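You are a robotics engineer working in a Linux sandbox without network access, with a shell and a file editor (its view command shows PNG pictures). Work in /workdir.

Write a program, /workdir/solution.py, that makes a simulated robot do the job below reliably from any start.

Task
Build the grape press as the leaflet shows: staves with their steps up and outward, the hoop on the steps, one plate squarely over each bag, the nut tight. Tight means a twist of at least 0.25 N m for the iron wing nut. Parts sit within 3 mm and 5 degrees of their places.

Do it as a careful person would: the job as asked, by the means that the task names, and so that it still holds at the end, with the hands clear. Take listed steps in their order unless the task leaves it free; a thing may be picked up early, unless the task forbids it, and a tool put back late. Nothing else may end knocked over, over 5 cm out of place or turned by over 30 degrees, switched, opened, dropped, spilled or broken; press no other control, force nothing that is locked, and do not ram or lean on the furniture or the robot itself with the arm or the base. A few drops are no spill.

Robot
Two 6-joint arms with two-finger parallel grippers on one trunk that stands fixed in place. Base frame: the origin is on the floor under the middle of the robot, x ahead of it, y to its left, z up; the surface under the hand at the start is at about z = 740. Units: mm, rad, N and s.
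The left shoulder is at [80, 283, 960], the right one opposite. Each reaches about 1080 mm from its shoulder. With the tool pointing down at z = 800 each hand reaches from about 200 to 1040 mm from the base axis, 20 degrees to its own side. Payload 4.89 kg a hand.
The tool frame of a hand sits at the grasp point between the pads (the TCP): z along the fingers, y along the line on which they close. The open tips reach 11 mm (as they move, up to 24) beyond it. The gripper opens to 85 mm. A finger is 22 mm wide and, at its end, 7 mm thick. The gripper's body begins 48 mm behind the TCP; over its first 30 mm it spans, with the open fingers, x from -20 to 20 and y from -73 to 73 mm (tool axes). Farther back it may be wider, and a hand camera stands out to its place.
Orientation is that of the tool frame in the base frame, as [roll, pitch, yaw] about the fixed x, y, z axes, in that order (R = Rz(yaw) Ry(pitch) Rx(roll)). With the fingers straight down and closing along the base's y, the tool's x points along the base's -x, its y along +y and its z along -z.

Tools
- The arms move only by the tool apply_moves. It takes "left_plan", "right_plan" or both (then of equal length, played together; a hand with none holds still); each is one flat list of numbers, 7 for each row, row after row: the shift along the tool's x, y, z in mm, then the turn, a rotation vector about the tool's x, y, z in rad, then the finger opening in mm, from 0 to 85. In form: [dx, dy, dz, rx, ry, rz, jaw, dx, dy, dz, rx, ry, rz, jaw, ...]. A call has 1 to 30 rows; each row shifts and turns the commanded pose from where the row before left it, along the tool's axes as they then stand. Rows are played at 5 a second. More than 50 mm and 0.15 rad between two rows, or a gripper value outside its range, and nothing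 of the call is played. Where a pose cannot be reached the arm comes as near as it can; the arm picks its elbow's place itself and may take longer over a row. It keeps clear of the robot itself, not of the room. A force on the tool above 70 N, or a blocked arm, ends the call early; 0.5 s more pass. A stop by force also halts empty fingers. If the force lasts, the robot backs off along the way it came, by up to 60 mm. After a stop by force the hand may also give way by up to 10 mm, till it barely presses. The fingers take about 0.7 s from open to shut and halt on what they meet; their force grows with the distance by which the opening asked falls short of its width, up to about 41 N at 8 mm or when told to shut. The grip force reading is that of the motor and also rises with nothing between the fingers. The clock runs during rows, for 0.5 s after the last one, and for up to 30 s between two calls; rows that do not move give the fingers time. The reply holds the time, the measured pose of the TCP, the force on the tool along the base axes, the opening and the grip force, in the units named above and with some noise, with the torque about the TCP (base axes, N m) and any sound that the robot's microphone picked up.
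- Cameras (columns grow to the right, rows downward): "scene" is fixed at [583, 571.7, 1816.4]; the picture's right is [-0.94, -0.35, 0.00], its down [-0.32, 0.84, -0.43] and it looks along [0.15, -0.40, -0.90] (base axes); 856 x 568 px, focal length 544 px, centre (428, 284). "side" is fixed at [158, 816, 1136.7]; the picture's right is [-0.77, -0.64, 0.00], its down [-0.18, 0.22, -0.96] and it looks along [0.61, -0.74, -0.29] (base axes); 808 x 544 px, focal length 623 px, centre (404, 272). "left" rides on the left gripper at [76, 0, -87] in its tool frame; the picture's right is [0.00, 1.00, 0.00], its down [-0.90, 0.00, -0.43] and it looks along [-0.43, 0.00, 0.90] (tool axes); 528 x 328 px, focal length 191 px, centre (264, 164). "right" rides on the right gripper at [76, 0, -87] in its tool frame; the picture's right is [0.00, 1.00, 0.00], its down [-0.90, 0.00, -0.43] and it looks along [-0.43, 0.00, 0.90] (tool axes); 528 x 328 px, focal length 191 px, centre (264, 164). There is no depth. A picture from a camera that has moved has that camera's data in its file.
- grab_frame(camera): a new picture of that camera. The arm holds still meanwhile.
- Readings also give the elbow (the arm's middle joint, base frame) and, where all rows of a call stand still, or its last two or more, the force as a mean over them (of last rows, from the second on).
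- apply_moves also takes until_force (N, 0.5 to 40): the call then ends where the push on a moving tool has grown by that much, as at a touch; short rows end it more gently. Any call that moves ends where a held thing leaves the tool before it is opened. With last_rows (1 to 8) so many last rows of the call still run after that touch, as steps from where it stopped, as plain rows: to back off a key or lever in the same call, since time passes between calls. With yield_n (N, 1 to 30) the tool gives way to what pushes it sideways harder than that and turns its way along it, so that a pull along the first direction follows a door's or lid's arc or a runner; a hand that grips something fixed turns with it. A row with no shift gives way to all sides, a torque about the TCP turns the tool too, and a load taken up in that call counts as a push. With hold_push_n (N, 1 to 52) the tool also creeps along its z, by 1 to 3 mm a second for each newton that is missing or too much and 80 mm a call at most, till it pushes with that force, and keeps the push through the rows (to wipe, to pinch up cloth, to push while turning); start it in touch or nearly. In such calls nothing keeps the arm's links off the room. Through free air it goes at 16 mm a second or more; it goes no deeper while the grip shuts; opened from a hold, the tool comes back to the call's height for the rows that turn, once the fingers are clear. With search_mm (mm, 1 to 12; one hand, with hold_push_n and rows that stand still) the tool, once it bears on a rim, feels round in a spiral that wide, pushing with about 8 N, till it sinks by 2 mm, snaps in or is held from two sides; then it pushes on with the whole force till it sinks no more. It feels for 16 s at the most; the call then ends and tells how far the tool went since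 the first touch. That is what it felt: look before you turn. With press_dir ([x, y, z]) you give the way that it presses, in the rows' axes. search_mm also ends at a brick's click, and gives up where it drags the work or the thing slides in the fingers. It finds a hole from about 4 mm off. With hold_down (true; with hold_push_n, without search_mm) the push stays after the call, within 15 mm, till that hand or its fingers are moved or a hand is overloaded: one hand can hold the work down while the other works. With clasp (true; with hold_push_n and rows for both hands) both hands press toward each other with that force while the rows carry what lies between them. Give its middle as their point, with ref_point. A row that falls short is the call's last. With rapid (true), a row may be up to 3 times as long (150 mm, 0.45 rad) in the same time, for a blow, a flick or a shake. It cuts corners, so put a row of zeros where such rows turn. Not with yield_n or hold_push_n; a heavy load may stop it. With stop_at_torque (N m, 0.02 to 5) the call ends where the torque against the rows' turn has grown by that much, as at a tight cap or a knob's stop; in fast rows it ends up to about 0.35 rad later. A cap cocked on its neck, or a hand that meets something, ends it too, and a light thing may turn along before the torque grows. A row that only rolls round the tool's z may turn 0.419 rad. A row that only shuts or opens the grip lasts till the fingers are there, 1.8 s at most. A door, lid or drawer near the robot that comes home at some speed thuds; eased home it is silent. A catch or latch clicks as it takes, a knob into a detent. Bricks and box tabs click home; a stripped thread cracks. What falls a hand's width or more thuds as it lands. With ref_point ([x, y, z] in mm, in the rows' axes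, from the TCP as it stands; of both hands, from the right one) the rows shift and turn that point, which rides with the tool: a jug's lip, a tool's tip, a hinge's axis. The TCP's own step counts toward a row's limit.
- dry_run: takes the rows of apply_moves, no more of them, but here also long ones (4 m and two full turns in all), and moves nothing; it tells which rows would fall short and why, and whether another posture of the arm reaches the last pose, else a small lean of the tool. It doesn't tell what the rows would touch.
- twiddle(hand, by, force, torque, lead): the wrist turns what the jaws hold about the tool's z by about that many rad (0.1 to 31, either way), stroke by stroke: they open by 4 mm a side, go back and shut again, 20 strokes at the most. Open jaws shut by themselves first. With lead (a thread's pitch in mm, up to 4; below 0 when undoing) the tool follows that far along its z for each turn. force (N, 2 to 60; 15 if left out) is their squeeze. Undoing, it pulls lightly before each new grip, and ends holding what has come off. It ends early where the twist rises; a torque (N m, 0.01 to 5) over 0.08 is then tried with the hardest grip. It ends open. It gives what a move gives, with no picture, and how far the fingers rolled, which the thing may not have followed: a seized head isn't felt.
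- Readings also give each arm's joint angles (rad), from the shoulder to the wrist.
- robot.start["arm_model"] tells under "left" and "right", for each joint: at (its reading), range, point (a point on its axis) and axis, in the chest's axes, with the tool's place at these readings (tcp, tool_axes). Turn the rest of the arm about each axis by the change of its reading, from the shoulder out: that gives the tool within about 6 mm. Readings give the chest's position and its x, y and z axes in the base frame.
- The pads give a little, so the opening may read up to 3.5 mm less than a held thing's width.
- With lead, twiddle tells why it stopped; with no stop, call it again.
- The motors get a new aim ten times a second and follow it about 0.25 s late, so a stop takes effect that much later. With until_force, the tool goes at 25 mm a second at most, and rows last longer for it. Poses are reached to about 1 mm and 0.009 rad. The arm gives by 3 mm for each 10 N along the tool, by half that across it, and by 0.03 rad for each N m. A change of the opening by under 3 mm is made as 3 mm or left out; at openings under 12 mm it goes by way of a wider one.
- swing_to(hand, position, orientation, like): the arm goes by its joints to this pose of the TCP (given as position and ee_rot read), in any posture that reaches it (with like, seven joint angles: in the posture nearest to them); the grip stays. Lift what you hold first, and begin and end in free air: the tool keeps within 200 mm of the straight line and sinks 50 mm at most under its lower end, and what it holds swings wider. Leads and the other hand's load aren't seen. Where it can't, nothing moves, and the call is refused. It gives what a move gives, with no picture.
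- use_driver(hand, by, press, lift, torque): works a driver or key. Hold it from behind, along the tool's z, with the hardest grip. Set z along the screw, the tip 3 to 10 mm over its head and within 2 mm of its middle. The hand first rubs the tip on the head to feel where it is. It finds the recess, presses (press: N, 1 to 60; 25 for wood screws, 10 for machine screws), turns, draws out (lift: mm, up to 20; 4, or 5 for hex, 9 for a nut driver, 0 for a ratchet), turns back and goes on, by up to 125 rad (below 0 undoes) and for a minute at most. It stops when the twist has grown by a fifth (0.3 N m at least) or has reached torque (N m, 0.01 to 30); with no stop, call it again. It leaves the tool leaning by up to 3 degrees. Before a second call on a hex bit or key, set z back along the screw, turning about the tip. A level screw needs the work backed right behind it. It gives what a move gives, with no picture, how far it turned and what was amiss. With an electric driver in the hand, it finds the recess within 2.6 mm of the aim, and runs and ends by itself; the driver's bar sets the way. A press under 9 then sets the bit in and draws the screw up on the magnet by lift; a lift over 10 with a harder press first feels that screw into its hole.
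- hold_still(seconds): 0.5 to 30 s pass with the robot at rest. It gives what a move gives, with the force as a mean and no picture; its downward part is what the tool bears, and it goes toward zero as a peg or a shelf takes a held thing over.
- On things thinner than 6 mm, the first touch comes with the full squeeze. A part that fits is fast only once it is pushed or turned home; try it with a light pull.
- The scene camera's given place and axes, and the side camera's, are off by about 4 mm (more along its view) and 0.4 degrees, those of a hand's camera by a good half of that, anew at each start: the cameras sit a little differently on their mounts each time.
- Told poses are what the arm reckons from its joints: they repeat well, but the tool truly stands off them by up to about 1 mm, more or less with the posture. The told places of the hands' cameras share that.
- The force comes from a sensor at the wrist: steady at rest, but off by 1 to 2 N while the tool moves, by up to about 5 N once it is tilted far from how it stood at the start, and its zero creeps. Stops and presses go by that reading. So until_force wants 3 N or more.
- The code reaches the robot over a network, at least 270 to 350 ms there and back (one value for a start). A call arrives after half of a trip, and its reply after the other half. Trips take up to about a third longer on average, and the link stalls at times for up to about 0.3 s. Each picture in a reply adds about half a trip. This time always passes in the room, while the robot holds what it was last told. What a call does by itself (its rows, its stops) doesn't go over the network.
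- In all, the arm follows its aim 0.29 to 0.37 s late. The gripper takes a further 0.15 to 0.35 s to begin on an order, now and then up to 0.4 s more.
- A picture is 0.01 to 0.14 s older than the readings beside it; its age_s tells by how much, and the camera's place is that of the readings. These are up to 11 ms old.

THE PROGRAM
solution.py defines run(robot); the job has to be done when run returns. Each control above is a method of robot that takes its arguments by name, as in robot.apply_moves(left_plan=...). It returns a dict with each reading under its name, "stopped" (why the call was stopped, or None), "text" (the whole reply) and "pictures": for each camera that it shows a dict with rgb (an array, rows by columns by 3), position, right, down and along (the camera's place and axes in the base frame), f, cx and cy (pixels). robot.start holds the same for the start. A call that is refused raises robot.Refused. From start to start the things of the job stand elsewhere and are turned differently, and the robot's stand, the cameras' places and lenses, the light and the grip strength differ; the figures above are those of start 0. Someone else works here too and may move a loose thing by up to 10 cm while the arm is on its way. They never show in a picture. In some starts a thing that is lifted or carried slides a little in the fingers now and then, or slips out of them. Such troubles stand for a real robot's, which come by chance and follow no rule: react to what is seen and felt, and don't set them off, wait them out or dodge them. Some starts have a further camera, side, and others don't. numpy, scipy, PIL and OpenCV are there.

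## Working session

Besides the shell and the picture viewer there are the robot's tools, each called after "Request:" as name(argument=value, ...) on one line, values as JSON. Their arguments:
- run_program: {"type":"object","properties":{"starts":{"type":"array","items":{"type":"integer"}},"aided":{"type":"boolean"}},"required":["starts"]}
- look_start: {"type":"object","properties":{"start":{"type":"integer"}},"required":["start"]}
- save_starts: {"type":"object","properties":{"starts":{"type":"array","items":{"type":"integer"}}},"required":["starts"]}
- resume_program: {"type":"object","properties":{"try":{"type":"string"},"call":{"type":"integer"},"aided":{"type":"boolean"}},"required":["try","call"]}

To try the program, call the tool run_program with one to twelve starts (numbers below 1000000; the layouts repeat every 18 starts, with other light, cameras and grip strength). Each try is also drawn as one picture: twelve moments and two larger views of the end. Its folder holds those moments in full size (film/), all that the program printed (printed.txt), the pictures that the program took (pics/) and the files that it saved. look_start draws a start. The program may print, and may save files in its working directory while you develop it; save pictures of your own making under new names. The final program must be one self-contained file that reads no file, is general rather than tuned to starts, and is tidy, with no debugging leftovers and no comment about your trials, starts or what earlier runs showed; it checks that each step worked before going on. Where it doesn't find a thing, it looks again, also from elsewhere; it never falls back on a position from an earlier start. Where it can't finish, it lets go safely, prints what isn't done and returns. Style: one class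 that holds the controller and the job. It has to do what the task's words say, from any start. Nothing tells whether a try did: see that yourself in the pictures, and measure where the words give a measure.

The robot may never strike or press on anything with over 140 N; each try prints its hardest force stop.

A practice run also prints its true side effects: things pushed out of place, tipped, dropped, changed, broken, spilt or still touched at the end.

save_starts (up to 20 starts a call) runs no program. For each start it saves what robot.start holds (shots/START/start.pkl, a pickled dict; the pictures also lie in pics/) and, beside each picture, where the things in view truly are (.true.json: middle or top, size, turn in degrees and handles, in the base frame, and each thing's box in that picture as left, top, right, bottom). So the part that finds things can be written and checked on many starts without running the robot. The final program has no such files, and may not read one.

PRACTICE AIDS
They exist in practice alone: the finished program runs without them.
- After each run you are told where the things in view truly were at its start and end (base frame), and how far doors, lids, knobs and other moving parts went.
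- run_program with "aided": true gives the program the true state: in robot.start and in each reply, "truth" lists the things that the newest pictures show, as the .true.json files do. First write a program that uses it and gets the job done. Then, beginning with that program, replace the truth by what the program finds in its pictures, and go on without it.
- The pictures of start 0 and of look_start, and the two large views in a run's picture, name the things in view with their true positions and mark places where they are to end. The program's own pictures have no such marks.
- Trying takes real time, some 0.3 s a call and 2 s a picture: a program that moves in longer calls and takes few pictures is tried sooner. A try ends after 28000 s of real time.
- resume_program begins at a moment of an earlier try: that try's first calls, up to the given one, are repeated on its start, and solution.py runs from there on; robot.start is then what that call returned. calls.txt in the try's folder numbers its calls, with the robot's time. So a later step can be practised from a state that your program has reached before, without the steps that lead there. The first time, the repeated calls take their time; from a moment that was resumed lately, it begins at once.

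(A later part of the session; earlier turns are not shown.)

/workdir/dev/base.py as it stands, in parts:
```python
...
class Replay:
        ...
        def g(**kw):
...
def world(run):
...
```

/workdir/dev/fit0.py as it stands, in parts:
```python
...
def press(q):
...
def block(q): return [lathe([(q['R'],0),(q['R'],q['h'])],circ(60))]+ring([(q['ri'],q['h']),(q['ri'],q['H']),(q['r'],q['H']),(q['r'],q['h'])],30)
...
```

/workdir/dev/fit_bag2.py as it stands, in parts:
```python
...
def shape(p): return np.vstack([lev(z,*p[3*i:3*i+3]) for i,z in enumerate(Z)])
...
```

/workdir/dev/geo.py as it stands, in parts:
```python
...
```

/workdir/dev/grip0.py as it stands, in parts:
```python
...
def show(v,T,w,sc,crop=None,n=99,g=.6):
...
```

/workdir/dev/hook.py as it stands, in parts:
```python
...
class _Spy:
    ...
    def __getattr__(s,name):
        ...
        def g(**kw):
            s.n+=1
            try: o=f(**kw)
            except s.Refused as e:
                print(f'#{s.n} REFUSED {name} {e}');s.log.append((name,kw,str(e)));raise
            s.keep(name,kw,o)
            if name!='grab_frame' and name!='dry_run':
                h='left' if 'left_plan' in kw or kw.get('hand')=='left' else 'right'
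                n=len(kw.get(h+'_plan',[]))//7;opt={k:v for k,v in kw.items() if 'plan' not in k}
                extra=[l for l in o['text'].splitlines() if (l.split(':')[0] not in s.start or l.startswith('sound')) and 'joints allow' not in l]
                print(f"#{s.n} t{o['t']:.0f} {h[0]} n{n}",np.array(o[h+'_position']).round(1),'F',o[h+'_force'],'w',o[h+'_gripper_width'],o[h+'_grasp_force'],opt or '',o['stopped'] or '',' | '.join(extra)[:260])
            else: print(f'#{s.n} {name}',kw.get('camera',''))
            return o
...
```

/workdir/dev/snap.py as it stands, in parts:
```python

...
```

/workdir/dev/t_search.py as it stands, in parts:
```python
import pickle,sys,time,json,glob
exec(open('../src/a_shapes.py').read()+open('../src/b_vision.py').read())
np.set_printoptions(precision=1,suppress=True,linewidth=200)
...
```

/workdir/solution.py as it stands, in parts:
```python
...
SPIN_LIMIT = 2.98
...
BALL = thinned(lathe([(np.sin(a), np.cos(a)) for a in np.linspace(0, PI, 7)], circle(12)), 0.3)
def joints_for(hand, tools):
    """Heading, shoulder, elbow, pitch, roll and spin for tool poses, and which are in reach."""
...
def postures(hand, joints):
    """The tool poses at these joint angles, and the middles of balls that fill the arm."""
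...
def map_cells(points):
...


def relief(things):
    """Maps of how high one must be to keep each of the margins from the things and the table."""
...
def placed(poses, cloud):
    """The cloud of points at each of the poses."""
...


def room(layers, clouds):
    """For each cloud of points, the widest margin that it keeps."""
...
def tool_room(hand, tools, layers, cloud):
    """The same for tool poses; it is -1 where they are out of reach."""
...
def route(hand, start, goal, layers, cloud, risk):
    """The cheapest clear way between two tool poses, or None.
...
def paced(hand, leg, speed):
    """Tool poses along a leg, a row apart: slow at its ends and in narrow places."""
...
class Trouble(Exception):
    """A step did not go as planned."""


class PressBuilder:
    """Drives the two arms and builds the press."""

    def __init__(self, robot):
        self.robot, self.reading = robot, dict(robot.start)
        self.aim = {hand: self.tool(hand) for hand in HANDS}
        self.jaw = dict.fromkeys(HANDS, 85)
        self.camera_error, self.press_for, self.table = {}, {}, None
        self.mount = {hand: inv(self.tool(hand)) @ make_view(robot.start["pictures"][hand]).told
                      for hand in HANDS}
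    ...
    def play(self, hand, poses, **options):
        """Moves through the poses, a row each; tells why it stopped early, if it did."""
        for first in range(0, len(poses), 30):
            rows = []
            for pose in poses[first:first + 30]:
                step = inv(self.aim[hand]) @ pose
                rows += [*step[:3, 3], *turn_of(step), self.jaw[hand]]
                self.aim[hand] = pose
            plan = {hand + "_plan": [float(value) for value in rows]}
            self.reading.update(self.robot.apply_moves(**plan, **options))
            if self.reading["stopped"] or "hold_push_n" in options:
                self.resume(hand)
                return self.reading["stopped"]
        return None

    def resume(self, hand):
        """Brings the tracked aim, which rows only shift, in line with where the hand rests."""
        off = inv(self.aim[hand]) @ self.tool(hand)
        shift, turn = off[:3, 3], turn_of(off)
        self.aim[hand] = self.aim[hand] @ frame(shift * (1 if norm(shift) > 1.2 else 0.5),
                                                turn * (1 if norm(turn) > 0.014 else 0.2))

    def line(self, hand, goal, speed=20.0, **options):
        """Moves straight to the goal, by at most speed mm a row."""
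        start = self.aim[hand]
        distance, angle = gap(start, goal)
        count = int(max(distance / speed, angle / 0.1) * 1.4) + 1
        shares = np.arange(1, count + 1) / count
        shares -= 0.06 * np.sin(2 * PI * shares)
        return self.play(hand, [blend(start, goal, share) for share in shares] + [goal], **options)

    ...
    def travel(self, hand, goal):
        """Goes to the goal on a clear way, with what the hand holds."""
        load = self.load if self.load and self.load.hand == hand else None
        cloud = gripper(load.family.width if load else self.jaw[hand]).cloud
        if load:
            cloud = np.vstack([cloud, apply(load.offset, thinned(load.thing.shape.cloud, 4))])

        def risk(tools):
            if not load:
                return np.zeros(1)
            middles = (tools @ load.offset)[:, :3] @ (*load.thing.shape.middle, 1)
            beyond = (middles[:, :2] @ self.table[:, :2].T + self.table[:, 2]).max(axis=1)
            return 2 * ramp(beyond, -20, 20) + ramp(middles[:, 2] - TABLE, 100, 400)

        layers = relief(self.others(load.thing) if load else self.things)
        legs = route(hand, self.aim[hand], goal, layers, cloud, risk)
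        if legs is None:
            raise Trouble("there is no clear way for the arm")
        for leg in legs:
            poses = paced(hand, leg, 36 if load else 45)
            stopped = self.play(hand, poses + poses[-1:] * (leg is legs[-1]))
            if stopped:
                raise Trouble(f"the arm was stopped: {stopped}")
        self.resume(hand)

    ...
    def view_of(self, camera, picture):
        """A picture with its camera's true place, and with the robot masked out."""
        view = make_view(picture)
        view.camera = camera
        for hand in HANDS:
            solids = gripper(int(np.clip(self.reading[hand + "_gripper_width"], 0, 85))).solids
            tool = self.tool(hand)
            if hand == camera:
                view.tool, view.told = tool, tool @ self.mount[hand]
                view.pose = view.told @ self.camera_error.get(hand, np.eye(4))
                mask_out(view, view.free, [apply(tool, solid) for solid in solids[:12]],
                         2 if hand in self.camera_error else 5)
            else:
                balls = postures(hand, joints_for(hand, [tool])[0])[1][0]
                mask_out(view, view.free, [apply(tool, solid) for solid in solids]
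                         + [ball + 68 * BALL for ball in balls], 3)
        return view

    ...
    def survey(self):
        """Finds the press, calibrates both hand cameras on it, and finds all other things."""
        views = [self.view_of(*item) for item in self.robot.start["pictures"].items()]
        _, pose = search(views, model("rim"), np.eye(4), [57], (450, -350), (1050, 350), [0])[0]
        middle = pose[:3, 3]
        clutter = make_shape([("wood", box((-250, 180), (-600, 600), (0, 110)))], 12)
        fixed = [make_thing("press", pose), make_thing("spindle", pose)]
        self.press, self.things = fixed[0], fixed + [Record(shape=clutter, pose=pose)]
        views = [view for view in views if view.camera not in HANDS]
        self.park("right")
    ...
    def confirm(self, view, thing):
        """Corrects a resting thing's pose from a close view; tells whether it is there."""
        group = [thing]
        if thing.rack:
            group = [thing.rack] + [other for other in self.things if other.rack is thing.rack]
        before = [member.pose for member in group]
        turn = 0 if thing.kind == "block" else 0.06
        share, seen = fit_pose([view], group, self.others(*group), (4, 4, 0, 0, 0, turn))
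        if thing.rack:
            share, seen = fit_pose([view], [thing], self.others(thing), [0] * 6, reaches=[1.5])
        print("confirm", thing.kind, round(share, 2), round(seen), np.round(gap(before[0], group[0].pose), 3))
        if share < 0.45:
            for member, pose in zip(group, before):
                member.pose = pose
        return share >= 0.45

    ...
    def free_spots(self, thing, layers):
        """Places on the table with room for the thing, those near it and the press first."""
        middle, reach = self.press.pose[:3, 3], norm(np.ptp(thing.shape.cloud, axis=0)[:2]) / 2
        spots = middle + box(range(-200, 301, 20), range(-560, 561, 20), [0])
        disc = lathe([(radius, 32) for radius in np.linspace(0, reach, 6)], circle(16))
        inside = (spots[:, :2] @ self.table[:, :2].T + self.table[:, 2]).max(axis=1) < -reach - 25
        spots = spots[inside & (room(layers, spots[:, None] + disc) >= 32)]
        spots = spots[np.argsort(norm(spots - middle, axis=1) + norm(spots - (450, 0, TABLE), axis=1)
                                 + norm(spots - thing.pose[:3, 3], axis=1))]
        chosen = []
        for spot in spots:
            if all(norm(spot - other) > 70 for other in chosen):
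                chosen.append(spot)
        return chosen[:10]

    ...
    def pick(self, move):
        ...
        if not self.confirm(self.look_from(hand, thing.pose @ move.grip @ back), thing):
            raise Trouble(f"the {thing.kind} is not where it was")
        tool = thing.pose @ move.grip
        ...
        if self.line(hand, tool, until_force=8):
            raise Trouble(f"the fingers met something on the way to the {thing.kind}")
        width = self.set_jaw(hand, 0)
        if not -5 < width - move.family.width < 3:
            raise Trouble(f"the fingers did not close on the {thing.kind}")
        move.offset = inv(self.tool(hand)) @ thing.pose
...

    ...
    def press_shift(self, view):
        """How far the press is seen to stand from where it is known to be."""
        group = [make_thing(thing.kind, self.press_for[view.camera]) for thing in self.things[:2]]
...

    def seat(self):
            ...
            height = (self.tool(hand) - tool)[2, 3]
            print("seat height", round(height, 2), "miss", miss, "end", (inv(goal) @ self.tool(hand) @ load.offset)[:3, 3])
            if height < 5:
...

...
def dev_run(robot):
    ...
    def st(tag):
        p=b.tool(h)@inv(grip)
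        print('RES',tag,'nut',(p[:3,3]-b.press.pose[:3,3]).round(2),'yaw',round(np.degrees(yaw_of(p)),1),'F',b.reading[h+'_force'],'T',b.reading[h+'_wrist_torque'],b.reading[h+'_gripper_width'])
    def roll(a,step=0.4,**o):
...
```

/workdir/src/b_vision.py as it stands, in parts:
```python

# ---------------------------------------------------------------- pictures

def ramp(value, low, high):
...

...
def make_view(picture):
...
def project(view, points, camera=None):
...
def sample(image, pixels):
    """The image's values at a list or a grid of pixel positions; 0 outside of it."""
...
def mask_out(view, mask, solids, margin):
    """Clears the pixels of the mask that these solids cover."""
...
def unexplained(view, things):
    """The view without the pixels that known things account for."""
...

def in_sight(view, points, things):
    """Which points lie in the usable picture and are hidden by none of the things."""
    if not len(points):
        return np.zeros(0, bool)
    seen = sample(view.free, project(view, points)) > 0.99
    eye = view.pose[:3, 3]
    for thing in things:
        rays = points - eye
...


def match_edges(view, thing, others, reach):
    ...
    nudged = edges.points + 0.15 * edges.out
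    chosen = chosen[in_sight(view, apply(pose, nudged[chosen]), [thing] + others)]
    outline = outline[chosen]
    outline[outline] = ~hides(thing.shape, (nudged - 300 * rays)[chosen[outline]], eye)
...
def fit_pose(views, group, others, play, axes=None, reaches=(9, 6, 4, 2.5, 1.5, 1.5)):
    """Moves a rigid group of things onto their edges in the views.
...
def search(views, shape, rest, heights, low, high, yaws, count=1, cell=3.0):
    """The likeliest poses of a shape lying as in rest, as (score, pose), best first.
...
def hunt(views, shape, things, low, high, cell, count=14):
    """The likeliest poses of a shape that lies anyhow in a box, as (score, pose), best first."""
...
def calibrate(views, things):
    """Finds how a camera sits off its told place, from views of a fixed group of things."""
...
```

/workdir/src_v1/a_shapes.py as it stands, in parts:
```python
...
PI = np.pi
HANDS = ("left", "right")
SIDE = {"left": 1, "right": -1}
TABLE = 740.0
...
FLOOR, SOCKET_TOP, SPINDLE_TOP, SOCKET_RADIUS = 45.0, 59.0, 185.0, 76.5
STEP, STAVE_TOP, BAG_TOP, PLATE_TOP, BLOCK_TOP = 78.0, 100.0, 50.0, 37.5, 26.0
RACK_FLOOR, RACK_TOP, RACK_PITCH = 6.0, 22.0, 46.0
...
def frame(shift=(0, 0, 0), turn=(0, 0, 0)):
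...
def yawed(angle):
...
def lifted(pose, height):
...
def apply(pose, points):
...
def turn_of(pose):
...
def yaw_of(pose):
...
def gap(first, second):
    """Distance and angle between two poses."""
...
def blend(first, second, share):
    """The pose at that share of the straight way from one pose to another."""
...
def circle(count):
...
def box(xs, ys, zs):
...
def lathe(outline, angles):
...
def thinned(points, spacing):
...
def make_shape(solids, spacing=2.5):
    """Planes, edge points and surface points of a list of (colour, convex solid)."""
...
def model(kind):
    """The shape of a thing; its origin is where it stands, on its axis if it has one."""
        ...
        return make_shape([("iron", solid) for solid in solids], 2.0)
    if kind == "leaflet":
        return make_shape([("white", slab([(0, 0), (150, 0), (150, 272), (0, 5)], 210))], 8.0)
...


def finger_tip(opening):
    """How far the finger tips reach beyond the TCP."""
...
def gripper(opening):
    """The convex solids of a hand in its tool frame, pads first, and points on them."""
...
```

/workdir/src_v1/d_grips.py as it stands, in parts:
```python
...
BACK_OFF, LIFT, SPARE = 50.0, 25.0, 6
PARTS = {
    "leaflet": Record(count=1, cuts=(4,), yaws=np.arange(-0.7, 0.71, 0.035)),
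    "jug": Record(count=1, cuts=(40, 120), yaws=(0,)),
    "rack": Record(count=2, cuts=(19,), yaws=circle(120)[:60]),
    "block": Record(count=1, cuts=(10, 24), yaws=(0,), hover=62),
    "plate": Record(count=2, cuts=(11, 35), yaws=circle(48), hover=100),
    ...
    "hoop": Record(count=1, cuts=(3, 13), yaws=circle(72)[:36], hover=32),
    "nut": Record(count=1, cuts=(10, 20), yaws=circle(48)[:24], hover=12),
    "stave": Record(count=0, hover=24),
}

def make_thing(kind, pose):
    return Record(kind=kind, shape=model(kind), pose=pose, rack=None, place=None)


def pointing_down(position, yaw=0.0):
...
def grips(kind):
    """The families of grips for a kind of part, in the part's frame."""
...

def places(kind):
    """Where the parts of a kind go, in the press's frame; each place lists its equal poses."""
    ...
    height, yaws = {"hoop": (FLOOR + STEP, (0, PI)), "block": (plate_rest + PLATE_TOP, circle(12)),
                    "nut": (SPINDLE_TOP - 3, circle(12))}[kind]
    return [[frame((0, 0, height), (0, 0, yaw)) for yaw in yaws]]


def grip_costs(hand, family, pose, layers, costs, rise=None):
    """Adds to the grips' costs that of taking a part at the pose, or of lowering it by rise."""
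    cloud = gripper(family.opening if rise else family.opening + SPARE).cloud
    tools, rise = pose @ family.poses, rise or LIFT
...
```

```bash
cd /workdir && python - <<'E'
p='src/d_grips.py';s=open(p).read()
s=s.replace('''    "nut": Record(count=1, cuts=(10, 20), yaws=circle(48)[:24], hover=12),
    "stave": Record(count=0, hover=24),
}''','''    "nut": Record(count=1, cuts=(10, 20), yaws=circle(48)[:24], hover=24),
    "stave": Record(count=0, cuts=(30, 70), yaws=circle(24), hover=24),
}
ORDER = ("bag", "stave", "hoop", "plate", "block", "nut")
NUT_LOOSE, NUT_TIGHT, PITCH, TWIST = 171.0, FLOOR + BAG_TOP + PLATE_TOP + BLOCK_TOP, 2.0, 0.55''')
s=s.replace('''rack=None, place=None)''','''rack=None, views=[], done=False)


def middle_of(thing):
    return apply(thing.pose, thing.shape.middle)


def tilt_of(pose):
    return np.arccos(np.clip(pose[2, 2], -1, 1))


def grounded(shape, pose):
    """The pose, raised or lowered till the shape touches the table."""
    return lifted(pose, TABLE - apply(pose, shape.cloud)[:, 2].min())''')
s=s.replace('''def places(kind):''','''def wraps(shape, width, line, points, yaws=(0,)):
    """A family of grips from all round; the fingers close along the line through the points."""
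    closing = {"x": yawed(PI / 2), "y": np.eye(4), "z": frame(turn=(PI / 2, 0, 0))}[line]
    tip, cloud = finger_tip(width), thinned(shape.cloud, 4)
    contacts = np.array([yawed(yaw) @ frame(point) @ closing @ yawed(flip)
                         for yaw, point, flip in itertools.product(yaws, points, (0, PI))])
    depth, angle = np.array(list(itertools.product((-2.5, 1, 5, 10), circle(24)))).T
    ways = np.array([frame(turn=(0, a, 0)) @ frame((0, 0, d - tip)) for d, a in zip(depth, angle)])
    poses = (contacts[:, None] @ ways).reshape(-1, 4, 4)
    costs = (2 + norm(contacts[:, :3, 3] - shape.middle, axis=1)[:, None] / 40 - depth / 8).ravel()
    x, y, z = placed(inv(poses), cloud).T
    x, y = np.abs(x), np.abs(y)
    clear = ~((z < tip + 2) & (x < 13) & (y > width / 2 + 2) & (y < width / 2 + 28)
              | (z < tip - 38) & (x < 22) & (y < 75) | (z < -78)).any(axis=0)
    return Record(width=width, opening=min(width + 9, 85), poses=poses[clear], costs=costs[clear])


@lru_cache(None)
def spare_grips(kind):
    """Grips for a part that lies where its usual ones can't take it."""
    length = box([0], [0], range(12, 73, 12))
    choices = {
        "stave": [(28, "y", length), (14, "x", length)],
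        "bag": [(43, "x", box([39.7], (-12, 0, 12), (14, 25, 36))),
                (50, "z", box([38], (-25, 0, 25), [25]))],
        "hoop": [(3, "x", [(80.9, 0, 8)], circle(24)), (16, "z", [(80.9, 0, 8)], circle(12))],
        "plate": [(79, "y", [(34.2, 0, 26)]), (16, "x", box([34.2], (-25, 0, 25), [27])),
                  (13, "z", [*box([13], (-50, -20, 20, 50), [6.7]), (55, 0, 6.7)]),
                  (37, "z", box([34.2], (-25, 0, 25), [18.7]))],
        "block": [(39, "x", [(0, 0, 19)], circle(12)[:6]), (12, "z", [(37, 0, 6)], circle(12))],
        "nut": [(32, "x", [(0, 0, 11)], (-0.5, 0, 0.5)), (7, "x", [(0, 33, 18)], (0, PI)),
                (22, "z", [(0, 0, 11)])],
    }
    return [wraps(model(kind), *choice) for choice in choices[kind]]


def places(kind):''')
s=s.replace('"nut": (SPINDLE_TOP - 3, circle(12))','"nut": (NUT_LOOSE, circle(12))')
s=s.replace('''def grip_costs(''','''def off_place(thing, goal):
    """Distance and angle between a part and a place; a part on the spindle may have any yaw."""
    distance = norm(middle_of(thing) - apply(goal, thing.shape.middle))
    if thing.kind in ("block", "nut"):
        return distance, tilt_of(thing.pose)
    return distance, gap(thing.pose, goal)[1]


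def grip_costs(''')
s=s.replace("cloud = gripper(family.opening if rise else family.opening + SPARE).cloud","cloud = gripper(family.opening if rise else min(family.opening + SPARE, 85)).cloud")
s+='''

def takings(families, pose, layers):
    """The grips that can take a part at the pose, as a family for each hand and width."""
    found = []
    for hand, family in itertools.product(HANDS, families):
        costs = grip_costs(hand, family, pose, layers, family.costs)
        fine = np.isfinite(costs)
        if fine.any():
            found.append(Record(hand=hand, width=family.width, opening=family.opening,
                                poses=family.poses[fine], costs=costs[fine]))
    return found


def transfer(families, start, goals, rise, layers):
    """The cheapest move with one of these grips from a pose to one of the goals, or None."""
    best = None
    for family, goal in itertools.product(families, goals):
        hand = family.hand
        costs = grip_costs(hand, family, goal, layers, family.costs, rise)
        if not np.isfinite(costs).any():
            continue
        spins = [joints_for(hand, pose @ family.poses)[0][:, 5] for pose in (start, goal)]
        costs += 0.05 * np.abs(spins[0] - spins[1]) + 0.3 * (SIDE[hand] * (start - goal)[1, 3] < 0)
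        if not best or costs.min() < best.cost:
            best = Record(hand=hand, width=family.width, opening=family.opening, goal=goal,
                          rise=rise, grip=family.poses[costs.argmin()], cost=costs.min(), final=False)
    return best
'''
open(p,'w').write(s)

p='src/b_vision.py';s=open(p).read()
s=s.replace('''def in_sight(view, points, things):
    """Which points lie in the usable picture and are hidden by none of the things."""
    if not len(points):
        return np.zeros(0, bool)
    seen = sample(view.free, project(view, points)) > 0.99
    eye = view.pose[:3, 3]
    for thing in things:''','''def in_sight(eye, points, things):
    """Which points are hidden from the eye by none of the things."""
    seen = np.ones(len(points), bool)
    for thing in things:''')
s=s.replace('''    chosen = chosen[in_sight(view, apply(pose, nudged[chosen]), [thing] + others)]
''','''    if len(chosen):
        chosen = chosen[sample(view.free, project(view, apply(pose, nudged[chosen]))) > 0.99]
    chosen = chosen[in_sight(view.pose[:3, 3], apply(pose, nudged[chosen]), [thing] + others)]
''')
open(p,'w').write(s)
E
cat > src/e_job.py <<'E'


# ---------------------------------------------------------------- the job

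# Where a hand looks from: ahead of the press, to its own side, over the table, and its yaw.
SURVEY_POSES = ((-60, 430, 370, 0), (-10, 190, 370, 0), (-60, 0, 235, 1.0), (-60, 0, 235, -1.7),
                (-60, 0, 235, -2.95), (-60, 0, 150, -0.3))
SWEEP_POSES = ((-100, 400, 270, 0), (60, 430, 300, 0), (60, 200, 300, 0), (-100, 180, 270, 0))


class Trouble(Exception):
    """A step did not go as planned."""


class PressBuilder:
    """Drives the two arms and builds the press."""

    def __init__(self, robot):
        self.robot, self.reading = robot, dict(robot.start)
        self.aim = {hand: self.tool(hand) for hand in HANDS}
        self.jaw = dict.fromkeys(HANDS, 85)
        self.camera_error, self.press_for, self.table = {}, {}, None
        self.mount = {hand: inv(self.tool(hand)) @ make_view(robot.start["pictures"][hand]).told
                      for hand in HANDS}
        self.things, self.press = [], None
        self.move, self.load = None, None

    # ------------------------------------------------------------ moving

    def tool(self, hand):
        turn = Rotation.from_euler("xyz", self.reading[hand + "_ee_rot"])
        return frame(self.reading[hand + "_position"], turn.as_rotvec())

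    def play(self, hand, poses, **options):
        """Moves through the poses, a row each; tells why it stopped early, if it did."""
        for first in range(0, len(poses), 30):
            rows = []
            for pose in poses[first:first + 30]:
                step = inv(self.aim[hand]) @ pose
                rows += [*step[:3, 3], *turn_of(step), self.jaw[hand]]
                self.aim[hand] = pose
            plan = {hand + "_plan": [float(value) for value in rows]}
            self.reading.update(self.robot.apply_moves(**plan, **options))
            stopped = self.reading["stopped"]
            if stopped or "hold_push_n" in options:
                self.resume(hand)
            if self.load:
                self.check_load(stopped)
            if stopped:
                return stopped
        return None

    def check_load(self, stopped):
        load = self.load
        load.thing.pose = self.tool(load.hand) @ load.offset
        width = self.reading[load.hand + "_gripper_width"]
        if width < 1 or "left the tool" in (stopped or ""):
            self.load = None
            raise Trouble(f"the {load.thing.kind} slipped out of the fingers")
        if abs(width - load.held_width) > 2.5:
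            load.held_width = width
            raise Trouble(f"the {load.thing.kind} shifted in the fingers")

    def resume(self, hand):
        """Brings the tracked aim, which rows only shift, in line with where the hand rests."""
        off = inv(self.aim[hand]) @ self.tool(hand)
        shift, turn = off[:3, 3], turn_of(off)
        self.aim[hand] = self.aim[hand] @ frame(shift * (1 if norm(shift) > 1.2 else 0.5),
                                                turn * (1 if norm(turn) > 0.014 else 0.2))

    def line(self, hand, goal, speed=20.0, **options):
        """Moves straight to the goal, by at most speed mm a row."""
        start = self.aim[hand]
        distance, angle = gap(start, goal)
        count = int(max(distance / speed, angle / 0.1) * 1.4) + 1
        shares = np.arange(1, count + 1) / count
        shares -= 0.06 * np.sin(2 * PI * shares)
        return self.play(hand, [blend(start, goal, share) for share in shares] + [goal], **options)

    def set_jaw(self, hand, opening):
        self.jaw[hand] = opening
        self.play(hand, [self.aim[hand]])
        return self.reading[hand + "_gripper_width"]

    def others(self, *left_out):
        return [thing for thing in self.things if all(thing is not other for other in left_out)]

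    def travel(self, hand, goal):
        """Goes to the goal on a clear way, with what the hand holds."""
        load = self.load if self.load and self.load.hand == hand else None
        cloud = gripper(load.width if load else self.jaw[hand]).cloud
        if load:
            cloud = np.vstack([cloud, apply(load.offset, thinned(load.thing.shape.cloud, 4))])

        def risk(tools):
            if not load:
                return np.zeros(1)
            middles = (tools @ load.offset)[:, :3] @ (*load.thing.shape.middle, 1)
            beyond = (middles[:, :2] @ self.table[:, :2].T + self.table[:, 2]).max(axis=1)
            return 2 * ramp(beyond, -20, 20) + ramp(middles[:, 2] - TABLE, 100, 400)

        layers = relief(self.others(load.thing) if load else self.things)
        legs = route(hand, self.aim[hand], goal, layers, cloud, risk)
        if legs is None:
            raise Trouble("there is no clear way for the arm")
        for leg in legs:
            poses = paced(hand, leg, 36 if load else 45)
            stopped = self.play(hand, poses + poses[-1:] * (leg is legs[-1]))
            if stopped:
                raise Trouble(f"the arm was stopped: {stopped}")
        self.resume(hand)

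    def park(self, hand):
        rest = pointing_down((430, 480 * SIDE[hand], TABLE + 370))
        if gap(self.aim[hand], rest)[0] > 5:
            self.travel(hand, rest)

    # ------------------------------------------------------------ looking

    def view_of(self, camera, picture):
        """A picture with its camera's true place, and with the robot masked out."""
        view = make_view(picture)
        view.camera = camera
        for hand in HANDS:
            solids = gripper(int(np.clip(self.reading[hand + "_gripper_width"], 0, 85))).solids
            tool = self.tool(hand)
            if hand == camera:
                view.tool, view.told = tool, tool @ self.mount[hand]
                view.pose = view.told @ self.camera_error.get(hand, np.eye(4))
                mask_out(view, view.free, [apply(tool, solid) for solid in solids[:12]],
                         2 if hand in self.camera_error else 5)
            else:
                balls = postures(hand, joints_for(hand, [tool])[0])[1][0]
                mask_out(view, view.free, [apply(tool, solid) for solid in solids]
                         + [ball + 68 * BALL for ball in balls], 3)
        return view

    def look(self, camera):
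        return self.view_of(camera, self.robot.grab_frame(camera=camera)["pictures"][camera])

    def look_from(self, hand, pose):
        self.park(HANDS[hand == "left"])
        self.travel(hand, pose)
        return self.look(hand)

    def sweep(self, turn):
        """Views of the whole table by both hands, which are turned by that angle."""
        layers, views = relief(self.things), []
        for hand in HANDS:
            side, self.jaw[hand] = SIDE[hand], 85
            poses = [pointing_down(self.press.pose[:3, 3] + (ahead, aside * side, height), turn * side)
                     for ahead, aside, height, _ in SWEEP_POSES]
            views += [self.look_from(hand, pose) for pose, margin
                      in zip(poses, tool_room(hand, np.array(poses), layers, gripper(85).cloud))
                      if margin >= 20]
        self.park("right")
        return views + [self.look("scene")]

    def look_round(self, spot, turn):
        """Views of a spot from up to four sides, by the hand that sees it best."""
        layers, plans = relief(self.things), []
        around = spot + 30 * BALL[BALL[:, 2] > -0.3]
        for hand in HANDS:
            merit, poses = 0.1 * (SIDE[hand] * spot[1] > 0), []
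            for side in circle(4) + turn:
                leans, aways, offs = box((0.35, 0.1, -0.15, 0.6), (160, 220), (0, -0.5, 0.5)).T
                tools = np.array([pointing_down(spot, side + off) @ frame(turn=(0, lean, 0))
                                  @ frame((36, 0, -away)) for lean, away, off in zip(leans, aways, offs)])
                merits = 0.5 - np.abs(leans - 0.3) / 2 - aways / 600 - np.abs(offs) / 5
                fine = np.flatnonzero((tool_room(hand, tools, layers, gripper(85).cloud) >= 32)
                                      & (tools[:, 2, 3] > spot[2] + 120))
                for index in fine:
                    eye = (tools[index] @ self.mount[hand])[:3, 3]
                    merits[index] += in_sight(eye, around, self.things).mean()
                if len(fine):
                    merit += merits[fine].max()
                    poses.append(tools[fine[merits[fine].argmax()]])
            poses.sort(key=lambda pose: joints_for(hand, [pose])[0][0, 5])
            plans.append((merit, hand, poses))
        _, hand, poses = max(plans, key=lambda plan: plan[0])
        self.jaw[hand] = 85
        return [self.look_from(hand, pose) for pose in poses]

    def missing(self, kind):
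        return PARTS[kind].count - sum(thing.kind == kind for thing in self.things)

    def bounds(self):
        middle = self.press.pose[:2, 3]
        return middle - (230, 640), middle + (520, 640)

    def find(self, kind, views):
        """Adds the missing things of a kind that the views show."""
        part, found = PARTS[kind], []
        rest = [unexplained(view, self.things) for view in views]
        for score, pose in search(rest, model(kind), np.eye(4), part.cuts, *self.bounds(), part.yaws,
                                  part.count + 2):
            hand = "left" if pose[1, 3] > self.press.pose[1, 3] else "right"
            near = [view for view in views if view.camera == hand]
            for turn in (0, PI) if kind == "rack" and score > 0.5 else (0,):
                group = [make_thing(kind, pose @ yawed(turn))]
                for slot in range(6) if kind == "rack" and score > 0.5 else ():
                    group.append(make_thing(
                        "stave", group[0].pose @ frame(((slot - 2.5) * RACK_PITCH, 0, RACK_FLOOR))))
                    group[-1].rack = group[0]
                share, _ = fit_pose(near, group, self.things,
                                    (8, 8, 0, 0, 0, 0.15 * (len(part.yaws) > 1)))
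                found.append((score + share, group))
        print("find", kind, [round(m, 2) for m, _ in sorted(found, key=lambda item: -item[0])])  #D
        for merit, group in sorted(found, key=lambda item: -item[0]):
            if merit > 0.9 and self.missing(kind) and all(
                    gap(group[0].pose, thing.pose)[0] > 30 for thing in self.things):
                self.things += group

    def survey(self):
        """Finds the press, calibrates both hand cameras on it, and finds all other things."""
        views = [self.view_of(*item) for item in self.robot.start["pictures"].items()]
        _, pose = search(views, model("rim"), np.eye(4), [57], (450, -350), (1050, 350), [0])[0]
        middle = pose[:3, 3]
        fixed = [make_thing("press", pose), make_thing("spindle", pose)]
        clutter = make_thing("clutter", pose)
        self.press, self.things = fixed[0], fixed + [clutter]
        views = [view for view in views if view.camera not in HANDS]
        for hand in HANDS:
            side = SIDE[hand]
            poses = [pointing_down(middle + (ahead, aside * side, height), yaw * side)
                     for ahead, aside, height, yaw in SURVEY_POSES]
            own = [self.look_from(hand, pose) for pose in poses]
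            pose = search(own, model("rim"), np.eye(4), [57], middle[:2] - 150,
                          middle[:2] + 150, [0])[0][1]
            for thing in fixed:
                thing.pose = pose
            self.camera_error[hand] = calibrate(own, fixed)
            self.press_for[hand] = self.press.pose
            print("calibrated", hand, fit_pose(own, fixed, [], [0] * 6, reaches=[1.5]), self.press.pose[:2, 3], yaw_of(self.press.pose))  #D
            views += own
        self.park("right")
        views.append(self.look("scene"))
        for turn in (0.5, -0.5, None):
            self.things = self.others(clutter)
            for kind in filter(self.missing, (kind for kind in PARTS if PARTS[kind].count)):
                self.find(kind, views)
            if turn is None or not any(self.missing(kind) > 0 for kind in PARTS):
                break
            self.things.append(clutter)
            views = self.sweep(turn)
        feet = np.vstack([apply(thing.pose, thing.shape.cloud)[:, :2] for thing in self.things])
        self.table = ConvexHull(feet).equations

    def confirm(self, view, thing):
        """Corrects a resting thing's pose from a close view; tells whether it is there."""
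        group = [thing]
        if thing.rack:
            group = [thing.rack] + [other for other in self.things if other.rack is thing.rack]
        before = [member.pose for member in group]
        if tilt_of(thing.pose) > 0.01:
            fit_pose(thing.views + [view], group, self.others(thing), (2, 2, 2, 0.04, 0.04, 0.04))
        else:
            fit_pose([view], group, self.others(*group), (4, 4, 0, 0, 0, 0.06 * (thing.kind != "block")))
        share, seen = fit_pose([view], [thing], self.others(thing), [0] * 6, reaches=[1.5])
        print("confirm", thing.kind, round(share, 2), round(seen), np.round(gap(before[0], group[0].pose), 3))  #D
        if share < 0.45:
            for member, pose in zip(group, before):
                member.pose = pose
        return share >= 0.45

    def identify(self, thing, views, guesses):
        """Fits the thing from each guess of (score, pose); keeps the best and tells its share."""
        others, fits = self.others(thing), []
        for score, thing.pose in guesses:
            share, seen = fit_pose(views, [thing], others, (4, 4, 4, 0.1, 0.1, 0.1),
                                   reaches=(6, 4, 2.5, 1.5, 1.5))
            fits.append((share + score / 3, share, thing.pose))
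            print("   guess", round(score, 2), round(share, 2), round(seen), middle_of(thing).round(1), thing.pose[:3, 2], thing.pose[:3, 0])  #D
        _, share, thing.pose = max(fits, key=lambda fit: fit[0])
        if thing.kind in ("bag", "hoop") and thing.pose[2, 2] < 0:
            middle = frame(thing.shape.middle * (0, 0, 1))
            thing.pose = thing.pose @ middle @ frame(turn=(PI, 0, 0)) @ inv(middle)
        if tilt_of(thing.pose) < 0.05:
            level = frame(middle_of(thing)) @ yawed(yaw_of(thing.pose)) @ frame(-thing.shape.middle)
            thing.pose = grounded(thing.shape, level) if level[2, 3] < TABLE + 3 else level
        return share

    def locate(self, thing, goals):
        """Finds a thing again, however it lies: round where it was, else all over the table."""
        spot, known, thing.rack = middle_of(thing), [thing.pose] + goals[:1], None
        for turn in (0.0, 0.8, 0.4, 1.2, 0.0):
            thing.pose = frame(spot * (1, 1, 0))
            spot[2] = min(relief(self.things)[2][map_cells(spot)] + 10, TABLE + 130)
            views = self.look_round(spot, turn)
            low, high = (*(spot[:2] - 180), TABLE), (*(spot[:2] + 180), TABLE + 220)
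            guesses = hunt(views, thing.shape, self.others(thing), low, high, 2.5)
            share = self.identify(thing, views, guesses + [(0.5, pose) for pose in known])
            print("locate", thing.kind, round(share, 2), middle_of(thing), thing.pose[:3, 2], thing.pose[:3, 0], "spot", spot)  #D
            if share > 0.5 and norm((middle_of(thing) - spot)[:2]) < 110:
                thing.views = views
                return
            spot, known = middle_of(thing), [thing.pose]
            if share < 0.4:
                thing.pose = frame(spot * (1, 1, 0))
                views, (low, high) = self.sweep(turn - 0.5), self.bounds()
                self.identify(thing, views, hunt(views, thing.shape, self.others(thing),
                                                 (*low, TABLE), (*high, TABLE + 130), 4.0))
                spot, known = middle_of(thing), [thing.pose]
        raise Trouble(f"the {thing.kind} is nowhere to be seen")

    # ------------------------------------------------------------ picking and placing

    def free_spots(self, thing, layers):
        """Places on the table with room for the thing, those near it and the press first."""
        middle, reach = self.press.pose[:3, 3], norm(np.ptp(thing.shape.cloud, axis=0)[:2]) / 2
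        spots = middle + box(range(-200, 301, 20), range(-560, 561, 20), [0])
        disc = lathe([(radius, 32) for radius in np.linspace(0, max(reach, 30), 6)], circle(16))
        inside = (spots[:, :2] @ self.table[:, :2].T + self.table[:, 2]).max(axis=1) < -reach - 25
        spots = spots[inside & (room(layers, spots[:, None] + disc) >= 32)]
        spots = spots[np.argsort(norm(spots - middle, axis=1) + norm(spots - (450, 0, TABLE), axis=1)
                                 + 2 * norm(spots - middle_of(thing), axis=1))]
        chosen = []
        for spot in spots:
            if all(norm(spot - other) > 70 for other in chosen):
                chosen.append(spot)
        return chosen[:12]

    def relay(self, thing, families, goals, layers, rise=LIFT):
        """A move to a spot on the table from which the thing's place is easier to reach, or None.

        The thing is set upright or, where no grip turns it that far, let go at a tilt.
        """
        best, spots = None, self.free_spots(thing, layers)
        for tilt in (0, 0.5, 1.0):
            if best or tilt > max(tilt_of(thing.pose) - 0.7, 0):
                break
            for count, spot in enumerate(spots):
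                if best and best.cost < 50 and count >= 3:
                    break
                for yaw, axis in itertools.product(circle(12), circle(4 if tilt else 1)):
                    rest = frame(spot, (0, 0, yaw)) @ frame(turn=tilt * yawed(axis)[:3, 0])
                    rest = grounded(thing.shape, rest @ frame(-thing.shape.middle))
                    first = transfer(families, thing.pose, [rest], rise, layers)
                    if first and not tilt and (not best or first.cost < best.cost):
                        second = transfer(takings(grips(thing.kind), rest, layers), rest, goals,
                                          PARTS[thing.kind].hover, layers)
                        first.cost += second.cost if second else 50
                    if first and (not best or first.cost < best.cost):
                        best = first
        return best

    def choose(self, loose, goals):
        """The next move that brings one of the loose parts to the goals, or nearer."""
        loose, moves = sorted(loose, key=lambda thing: gap(thing.pose, goals[0])[0]), []
        for thing in loose:
            if len(moves) < 3 and tilt_of(thing.pose) < 0.2:
                layers = relief(self.others(thing))
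                move = transfer(takings(grips(thing.kind), thing.pose, layers), thing.pose, goals,
                                PARTS[thing.kind].hover, layers)
                if move:
                    move.thing, move.final = thing, True
                    moves.append(move)
        for thing in () if moves else loose:
            layers = relief(self.others(thing))
            families = takings(grips(thing.kind) + spare_grips(thing.kind), thing.pose, layers)
            move = families and self.relay(thing, families, goals, layers)
            if move:
                move.thing = thing
                return move
        if not moves:
            raise Trouble("no grip takes a part to its place")
        return min(moves, key=lambda move: move.cost)

    def pick(self, move):
        hand, thing, back = move.hand, move.thing, frame((0, 0, -BACK_OFF))
        self.jaw[hand] = min(move.opening + SPARE, 85)
        if not self.confirm(self.look_from(hand, thing.pose @ move.grip @ back), thing):
            raise Trouble(f"the {thing.kind} is not where it was")
        tool = thing.pose @ move.grip
        self.line(hand, tool @ back @ frame((0, 0, 8)))
        self.move = move
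        if self.line(hand, tool, until_force=8):
            raise Trouble(f"the fingers met something on the way to the {thing.kind}")
        move.held_width = self.set_jaw(hand, 0)
        if not max(move.width - 5, 1) < move.held_width < move.width + 3:
            raise Trouble(f"the fingers did not close on the {thing.kind}")
        move.offset = inv(self.tool(hand)) @ thing.pose
        move.offset[1, 3] = inv(move.grip)[1, 3]
        self.load, thing.rack, thing.views = move, None, []
        self.line(hand, lifted(self.aim[hand], LIFT), 10)

    def inspect_load(self, view):
        """Corrects how the held thing sits between the pads; tells whether it sits as taken."""
        load = self.load
        thing = load.thing
        thing.pose = view.tool @ load.offset
        pads = view.tool @ frame((0, 0, finger_tip(load.width) - 8))
        share, seen = fit_pose([view], [thing], self.others(thing),
                               (0.4, 0.03, 0.4, 0.0005, 0.01, 0.002), pads)
        d = inv(pads) @ thing.pose @ inv(load.offset) @ inv(view.tool) @ pads  #D
        print("inspect", thing.kind, round(share, 2), round(seen), d[:3, 3], np.degrees(turn_of(d)))  #D
        if share > 0.4:
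            load.offset = inv(view.tool) @ thing.pose
        return share > 0.4

    def press_shift(self, view):
        """How far the press is seen to stand from where it is known to be."""
        group = [make_thing(thing.kind, self.press_for[view.camera]) for thing in self.things[:2]]
        fit_pose([view], group, self.things[2:], (0.15, 0.15, 0, 0, 0, 0), reaches=(2.5, 1.5))
        return group[0].pose @ inv(self.press.pose)

    def seat(self):
        """Carries the held part over its place in the press and lowers it into it."""
        load = self.load
        hand, kind = load.hand, load.thing.kind
        self.travel(hand, lifted(load.goal, load.rise) @ inv(load.offset))
        for _ in range(2):
            view = self.look(hand)
            if not self.inspect_load(view):
                raise Trouble(f"the {kind} has slid in the fingers")
            goal = self.press_shift(view) @ load.goal
            tool = goal @ inv(load.offset)
            self.line(hand, lifted(tool, load.rise - 2))
            miss = frame((goal - self.tool(hand) @ load.offset)[:3, 3] * (0.7, 0.7, 0))
            self.play(hand, [miss @ self.aim[hand]])
            self.line(hand, miss @ lifted(tool, -10), until_force=13 if kind == "stave" else 8)
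            height = (self.tool(hand) - tool)[2, 3]
            print("seat height", round(height, 2), "end", (inv(goal) @ self.tool(hand) @ load.offset)[:3, 3])  #D
            if height < 5:
                load.thing.pose = goal
                return
            self.line(hand, lifted(tool, load.rise))
        raise Trouble(f"the {kind} does not go into its place")

    def set_down(self):
        """Carries the held thing over its spot on the table and lowers it till it stands."""
        load = self.load
        tool = load.goal @ inv(load.offset)
        self.travel(load.hand, lifted(tool, load.rise))
        self.line(load.hand, lifted(tool, -10), until_force=5)
        load.thing.pose = load.goal

    def release(self):
        """Opens the hand that is at a thing, and takes it clear."""
        move, self.move, self.load = self.move, None, None
        hand, layers = move.hand, relief(self.others(move.thing))
        self.set_jaw(hand, max(move.opening, self.jaw[hand]))
        ways = [self.aim[hand] @ frame((0, 0, -BACK_OFF)), lifted(self.aim[hand], BACK_OFF),
                self.aim[hand] @ frame((0, 0, -BACK_OFF / 2))]
        margins = tool_room(hand, np.array(ways), layers, gripper(self.jaw[hand]).cloud)
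        self.line(hand, ways[np.minimum(margins, 2).argmax()])

    def unload(self, goals):
        """Frees the hand after a step went wrong; what it still holds goes onto the table."""
        load = self.load
        if load:
            layers = relief(self.others(load.thing))
            held = Record(hand=load.hand, width=load.width, opening=load.opening,
                          poses=np.array([inv(load.offset)]), costs=np.zeros(1))
            way = self.relay(load.thing, [held], goals, layers, 2 * LIFT)
            if not way:
                raise Trouble(f"there is no place to put the {load.thing.kind} down")
            load.goal, load.rise = way.goal, way.rise
            self.set_down()
        self.release()

    def install(self, kind, goals):
        """Brings a part of the kind to one of the goals, and sees that it sits there."""
        loose = [thing for thing in self.things if thing.kind == kind and not thing.done]
        thing, sure = None, True
        for _ in range(10):
            try:
                if self.move:
                    self.unload(goals)
                if not sure:
                    self.locate(thing, goals)
                    loose, sure = [thing], True
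                    if self.sits(thing, goals, 2.2):
                        return thing
                move = self.choose(loose, goals)
                print("MOVE", kind, move.hand, move.thing.pose[:3, 3], move.goal[:3, 3], "w", move.width, "grip", move.grip[:3, 3], move.grip[:3, 2], "cam", move.grip[:3, 0], "cost", round(move.cost, 2), move.final)  #D
                thing, loose, sure = move.thing, [move.thing], False
                self.pick(move)
                if move.final:
                    self.seat()
                else:
                    self.set_down()
                self.release()
                if self.confirm(self.look(move.hand), thing):
                    if self.sits(thing, goals, 1.6):
                        return thing
                    sure = not move.final
            except Trouble as trouble:
                print(f"Trying again, as {trouble}.")
        raise Trouble(f"a {kind} is not in its place")

    def sits(self, thing, goals, tolerance):
        """Tells whether a part is in its place, and notes it."""
        for goal in goals:
            distance, angle = off_place(thing, goal)
            if distance < 20: print("off place", round(distance, 2), round(np.degrees(angle), 1))  #D
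            if distance < tolerance and angle < 0.028 * tolerance:
                thing.done = True
                if thing.kind == "stave":
                    thing.pose = goal
                break
        return thing.done

    # ------------------------------------------------------------ the nut

    def roll(self, hand, angle, step):
        """Screws the hand down by the angle, or till the twist grows."""
        count = int(angle / step) + 1
        screw = [self.aim[hand] @ frame((0, 0, PITCH * part / (2 * PI)), (0, 0, part))
                 for part in np.linspace(0, angle, count + 1)[1:]]
        return self.play(hand, screw, stop_at_torque=0.3)

    def stroke(self, hand, nut, tool):
        """Grips the nut and turns it by up to half a turn; tells the twist that it reached."""
        def spin():
            return joints_for(hand, [self.aim[hand]])[0][0, 5]

        self.line(hand, lifted(tool, 30))
        self.move = Record(hand=hand, thing=nut, opening=42)
        if self.line(hand, tool, until_force=6):
            raise Trouble("the fingers met something on the way to the nut")
        rest, twist = self.reading[hand + "_wrist_torque"][2], 0.0
        if not 27 < self.set_jaw(hand, 0) < 35:
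            raise Trouble("the fingers did not close on the nut")
        offset, height = inv(self.tool(hand)) @ nut.pose, nut.pose[2, 3] - TABLE
        if height > NUT_LOOSE - 1.5:
            self.line(hand, lifted(tool, -1.5))
        end, reach = max(spin() - PI, -SPIN_LIMIT), PI
        while spin() > end + 0.03 and twist < TWIST:
            stopped = self.roll(hand, min(reach, spin() - end), 0.4 if height > NUT_TIGHT + 2 else 0.12)
            twist = self.reading[hand + "_wrist_torque"][2] - rest
            print("twist", round(twist, 2), "spin", round(spin(), 2), self.reading[hand + "_wrist_torque"])  #D
            reach = 0.1 if twist > 0.2 else 0.5 if stopped else PI
        nut.pose = frame((*nut.pose[:2, 3], (self.tool(hand) @ offset)[2, 3]),
                         (0, 0, yaw_of(self.tool(hand) @ offset)))
        return twist

    def tighten(self, nut):
        """Turns the nut down the spindle till it is tight on the block."""
        grip = pointing_down((0, 0, 7 + finger_tip(32)), PI / 2)
        over = pointing_down(self.press.pose[:3, 3] + (0, 0, NUT_LOOSE + 80))
        hand = max(HANDS, key=lambda hand: joints_for(hand, [over])[0][0, 2])
        nut.pose = frame((*self.press_for[hand][:2, 3], nut.pose[2, 3]), (0, 0, yaw_of(nut.pose)))
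        twist = 0.0
        for _ in range(26):
            joints, fine = joints_for(hand, [nut.pose @ yawed(turn) @ grip for turn in (0, PI)])
            turn = PI * np.where(fine, joints[:, 5], -PI).argmax()
            self.jaw[hand] = 42
            view = self.look_from(hand, lifted(nut.pose @ yawed(turn) @ grip, 38))
            share, _ = fit_pose([view], [nut], self.others(nut), (0, 0, 2, 0, 0, 0.2), nut.pose)
            print("nut", round(share, 2), round(nut.pose[2, 3] - TABLE, 2), round(np.degrees(yaw_of(nut.pose))))  #D
            if twist >= TWIST and nut.pose[2, 3] < TABLE + NUT_TIGHT + 2:
                return
            try:
                twist = self.stroke(hand, nut, nut.pose @ yawed(turn) @ grip)
            except Trouble as trouble:
                print(f"Trying again, as {trouble}.")
            self.release()
        raise Trouble("the nut is not tight")

    # ------------------------------------------------------------ the whole job

    def build(self):
        self.survey()
        for kind in ORDER:
            for goals in places(kind):
                part = self.install(kind, [self.press.pose @ goal for goal in goals])
        self.tighten(part)
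        for hand in HANDS:
            self.park(hand)


def run(robot):
    PressBuilder(robot).build()
E
python - <<'E'
p='/workdir/src/a_shapes.py';s=open(p).read()
s=s.replace('''    if kind == "leaflet":''','''    if kind == "clutter":
        return make_shape([("wood", box((-250, 180), (-600, 600), (0, 110)))], 12.0)
    if kind == "leaflet":''')
open(p,'w').write(s)
E
cat > build.sh <<'E'
#!/bin/bash
# ./build.sh [final | extra dev files]
cd /workdir
if [ "$1" = final ]; then cat src/*.py | grep -v '#D$' > solution.py; else cat src/*.py dev/snap.py dev/hook.py "$@" > solution.py; fi
python -m py_compile solution.py && wc -l solution.py
E
./build.sh
```

```text
1564 solution.py
```

```bash
cd /workdir/dev && rm -f cache_*.pkl && cat > t_plan.py <<'E'
exec(open('/workdir/dev/base.py').read())
for run in sys.argv[1:]:
    t0=time.time();b=world(run);print(run,len(b.things),f'{time.time()-t0:.0f}s')
    for kind in ORDER:
        for goals in places(kind):
            t0=time.time();goals=[b.press.pose@g for g in goals];loose=[t for t in b.things if t.kind==kind and not t.done]
            for _ in range(3):
                m=b.choose(loose,goals);g=m.grip;loose=[m.thing]
                if m.cost>4.5 or _ or not m.final: print('  ',kind,m.hand,m.thing.pose[:2,3].round(),m.goal[:2,3].round(),'w',m.width,g[:3,3].round(),g[:3,2],'cam',g[:3,0],f'{m.cost:.2f} {time.time()-t0:.1f}s','' if m.final else 'RELAY')
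                m.thing.pose=m.goal;m.thing.rack=None
                if m.final: m.thing.done=True;break
E
(OMP_NUM_THREADS=1 python t_plan.py 008_start1 008_start11 008_start13 008_start16 > /tmp/p1.txt 2>&1 &  OMP_NUM_THREADS=1 python t_plan.py 008_start5 008_start6 008_start9 007_start0 > /tmp/p2.txt 2>&1; wait); cat /tmp/p1.txt /tmp/p2.txt | cut -c1-170 | grep -v "^calibrated\|^find"; grep -h "^find" /tmp/p1.txt /tmp/p2.txt | sort | awk '{k=$2; $1="";$2=""; a[k]=a[k] $0} END{for(k in a) print k, a[k]}' | sed 's/, /,/g'
```

```text
008_start1 25 14s
   stave left [979. 195.] [920. 340.] w 28 [ 9.  0. 57.] [-0.71  0.   -0.71] cam [-0.71  0.    0.71] 1.84 0.9s RELAY
   stave left [920. 340.] [726. 120.] w 8 [ -3.  -0. 104.] [ 0.  0. -1.] cam [-0. -1. -0.] 0.38 1.0s 
008_start11 25 13s
   plate right [ 991. -436.] [ 865. -390.] w 79 [30.  0. 33.] [ 0.5   0.   -0.87] cam [-0.87  0.   -0.5 ] 4.47 1.9s RELAY
   plate right [ 865. -390.] [799. -50.] w 16 [ 34. -19.  53.] [-0.    0.41 -0.91] cam [-0.    0.91  0.41] 2.71 2.1s 
008_start13 25 14s
008_start16 25 13s
008_start5 25 14s
008_start6 25 13s
008_start9 25 13s
007_start0 25 13s
bag   [1.57,1.5,1.03,0.89]  [1.57,1.54,1.06,1.0]  [1.6,1.45,1.08,1.02]  [1.62,1.53,1.05,0.92]  [1.67,1.61,1.19,1.02]  [1.7,1.58,1.06,1.01]  [1.71,1.52,1.07,0.99]  [1.72,1.62,1.02,1.02]
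nut   [1.34,0.64,0.43]  [1.35,0.75,0.67]  [1.39,0.65,0.36]  [1.44,0.64,0.37]  [1.44,0.9,0.75]  [1.45,0.68,0.56]  [1.61,0.72,0.55]  [1.7,0.82,0.62]
block   [1.32,0.57,0.54]  [1.41,0.69,0.41]  [1.43,0.63,0.54]  [1.46,0.63,0.58]  [1.47,0.58,0.53]  [1.49,0.59,0.46]  [1.55,0.61,0.55]  [1.56,0.63,0.53]
plate   [1.58,1.58,0.67,0.61]  [1.59,1.52,0.72,0.71]  [1.62,1.47,0.67,0.62]  [1.62,1.59,0.79,0.63]  [1.65,1.62,0.73,0.63]  [1.66,1.64,0.71,0.66]  [1.67,1.37,0.74,0.69]  [1.71,1.62,0.77,0.76]
leaflet   [1.22,0.61,0.59]  [1.27,0.81,0.55]  [1.3,0.7,0.46]  [1.31,0.75,0.55]  [1.35,0.8,0.59]  [1.36,0.73,0.51]  [1.37,0.7,0.57]  [1.38,0.61,0.41]
jug   [1.07,0.24,0.14]  [1.08,0.14,0.08]  [1.08,0.2,0.15]  [1.1,0.13,0.1]  [1.16,0.14,0.1]  [1.16,0.18,0.1]  [1.16,0.19,0.16]  [1.19,0.21,0.08]
hoop   [1.4,0.33,0.26]  [1.44,0.4,0.24]  [1.49,0.49,0.26]  [1.51,0.52,0.31]  [1.55,0.37,0.29]  [1.68,0.45,0.32]  [1.72,0.35,0.21]  [1.74,0.32,0.28]
rack   [1.67,1.67,1.53,1.53,0.64,0.58]  [1.75,1.69,1.56,1.53,0.79,0.6]  [1.76,1.69,1.53,1.53,0.74,0.6]  [1.76,1.7,1.57,1.51,0.85,0.57]  [1.77,1.74,1.57,1.53,0.8,0.6]  [1.78,1.73,1.57,1.55,0.9,0.58]  [1.83,1.83,1.66,1.65,0.8,0.78]  [1.85,1.65,1.62,1.43,0.73,0.7,0.7]
```

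```bash
cd /workdir && python - <<'E'
p='src/d_grips.py';s=open(p).read()
a=s.index('PARTS = {');b=s.index('ORDER = ')
s=s[:a]+'''# How many there are, where to cut them for the search, the yaws to try, the merit that a find
# needs, and how high over its place a part is brought before it is lowered.
PARTS = {
    "leaflet": Record(count=1, cuts=(4,), yaws=np.arange(-0.7, 0.71, 0.035), merit=0.95),
    "jug": Record(count=1, cuts=(40, 120), yaws=(0,), merit=0.7),
    "rack": Record(count=2, cuts=(19,), yaws=circle(120)[:60], merit=1.2),
    "block": Record(count=1, cuts=(10, 24), yaws=(0,), merit=1.0, hover=62),
    "plate": Record(count=2, cuts=(11, 35), yaws=circle(48), merit=1.1, hover=100),
    "bag": Record(count=2, cuts=(8, 42), yaws=circle(48), merit=1.27, hover=24),
    "hoop": Record(count=1, cuts=(3, 13), yaws=circle(72)[:36], merit=1.0, hover=32),
    "nut": Record(count=1, cuts=(10, 20), yaws=circle(48)[:24], merit=1.08, hover=24),
    "stave": Record(count=0, hover=24),
}
'''+s[b:]
open(p,'w').write(s)
p='src/e_job.py';s=open(p).read()
s=s.replace("if merit > 0.9 and self.missing(kind)","if merit > part.merit and self.missing(kind)")
open(p,'w').write(s)
E
./build.sh; cat > dev/sum.sh <<'E'
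#!/bin/bash
# short account of the tries of a batch
for d in /workdir/runs/$1*; do echo "== $(basename $d): $(grep -c '^MOVE' $d/printed.txt) moves, $(grep -o '^#[0-9]* t[0-9]*' $d/printed.txt | tail -1), $(grep '^real time' $d/printed.txt)"
awk '/^#[0-9]/{n=$1} /^Trying|^locate|Trouble|Error|^Not|^The /{print "   " n, substr($0,1,170)}' $d/printed.txt | head -${2:-14}; grep '^twist' $d/printed.txt | tail -1 | cut -c1-12 | tr '\n' ' '; grep '^nut' $d/printed.txt | tail -1; done
E
chmod +x dev/sum.sh
```

```text
1566 solution.py
```

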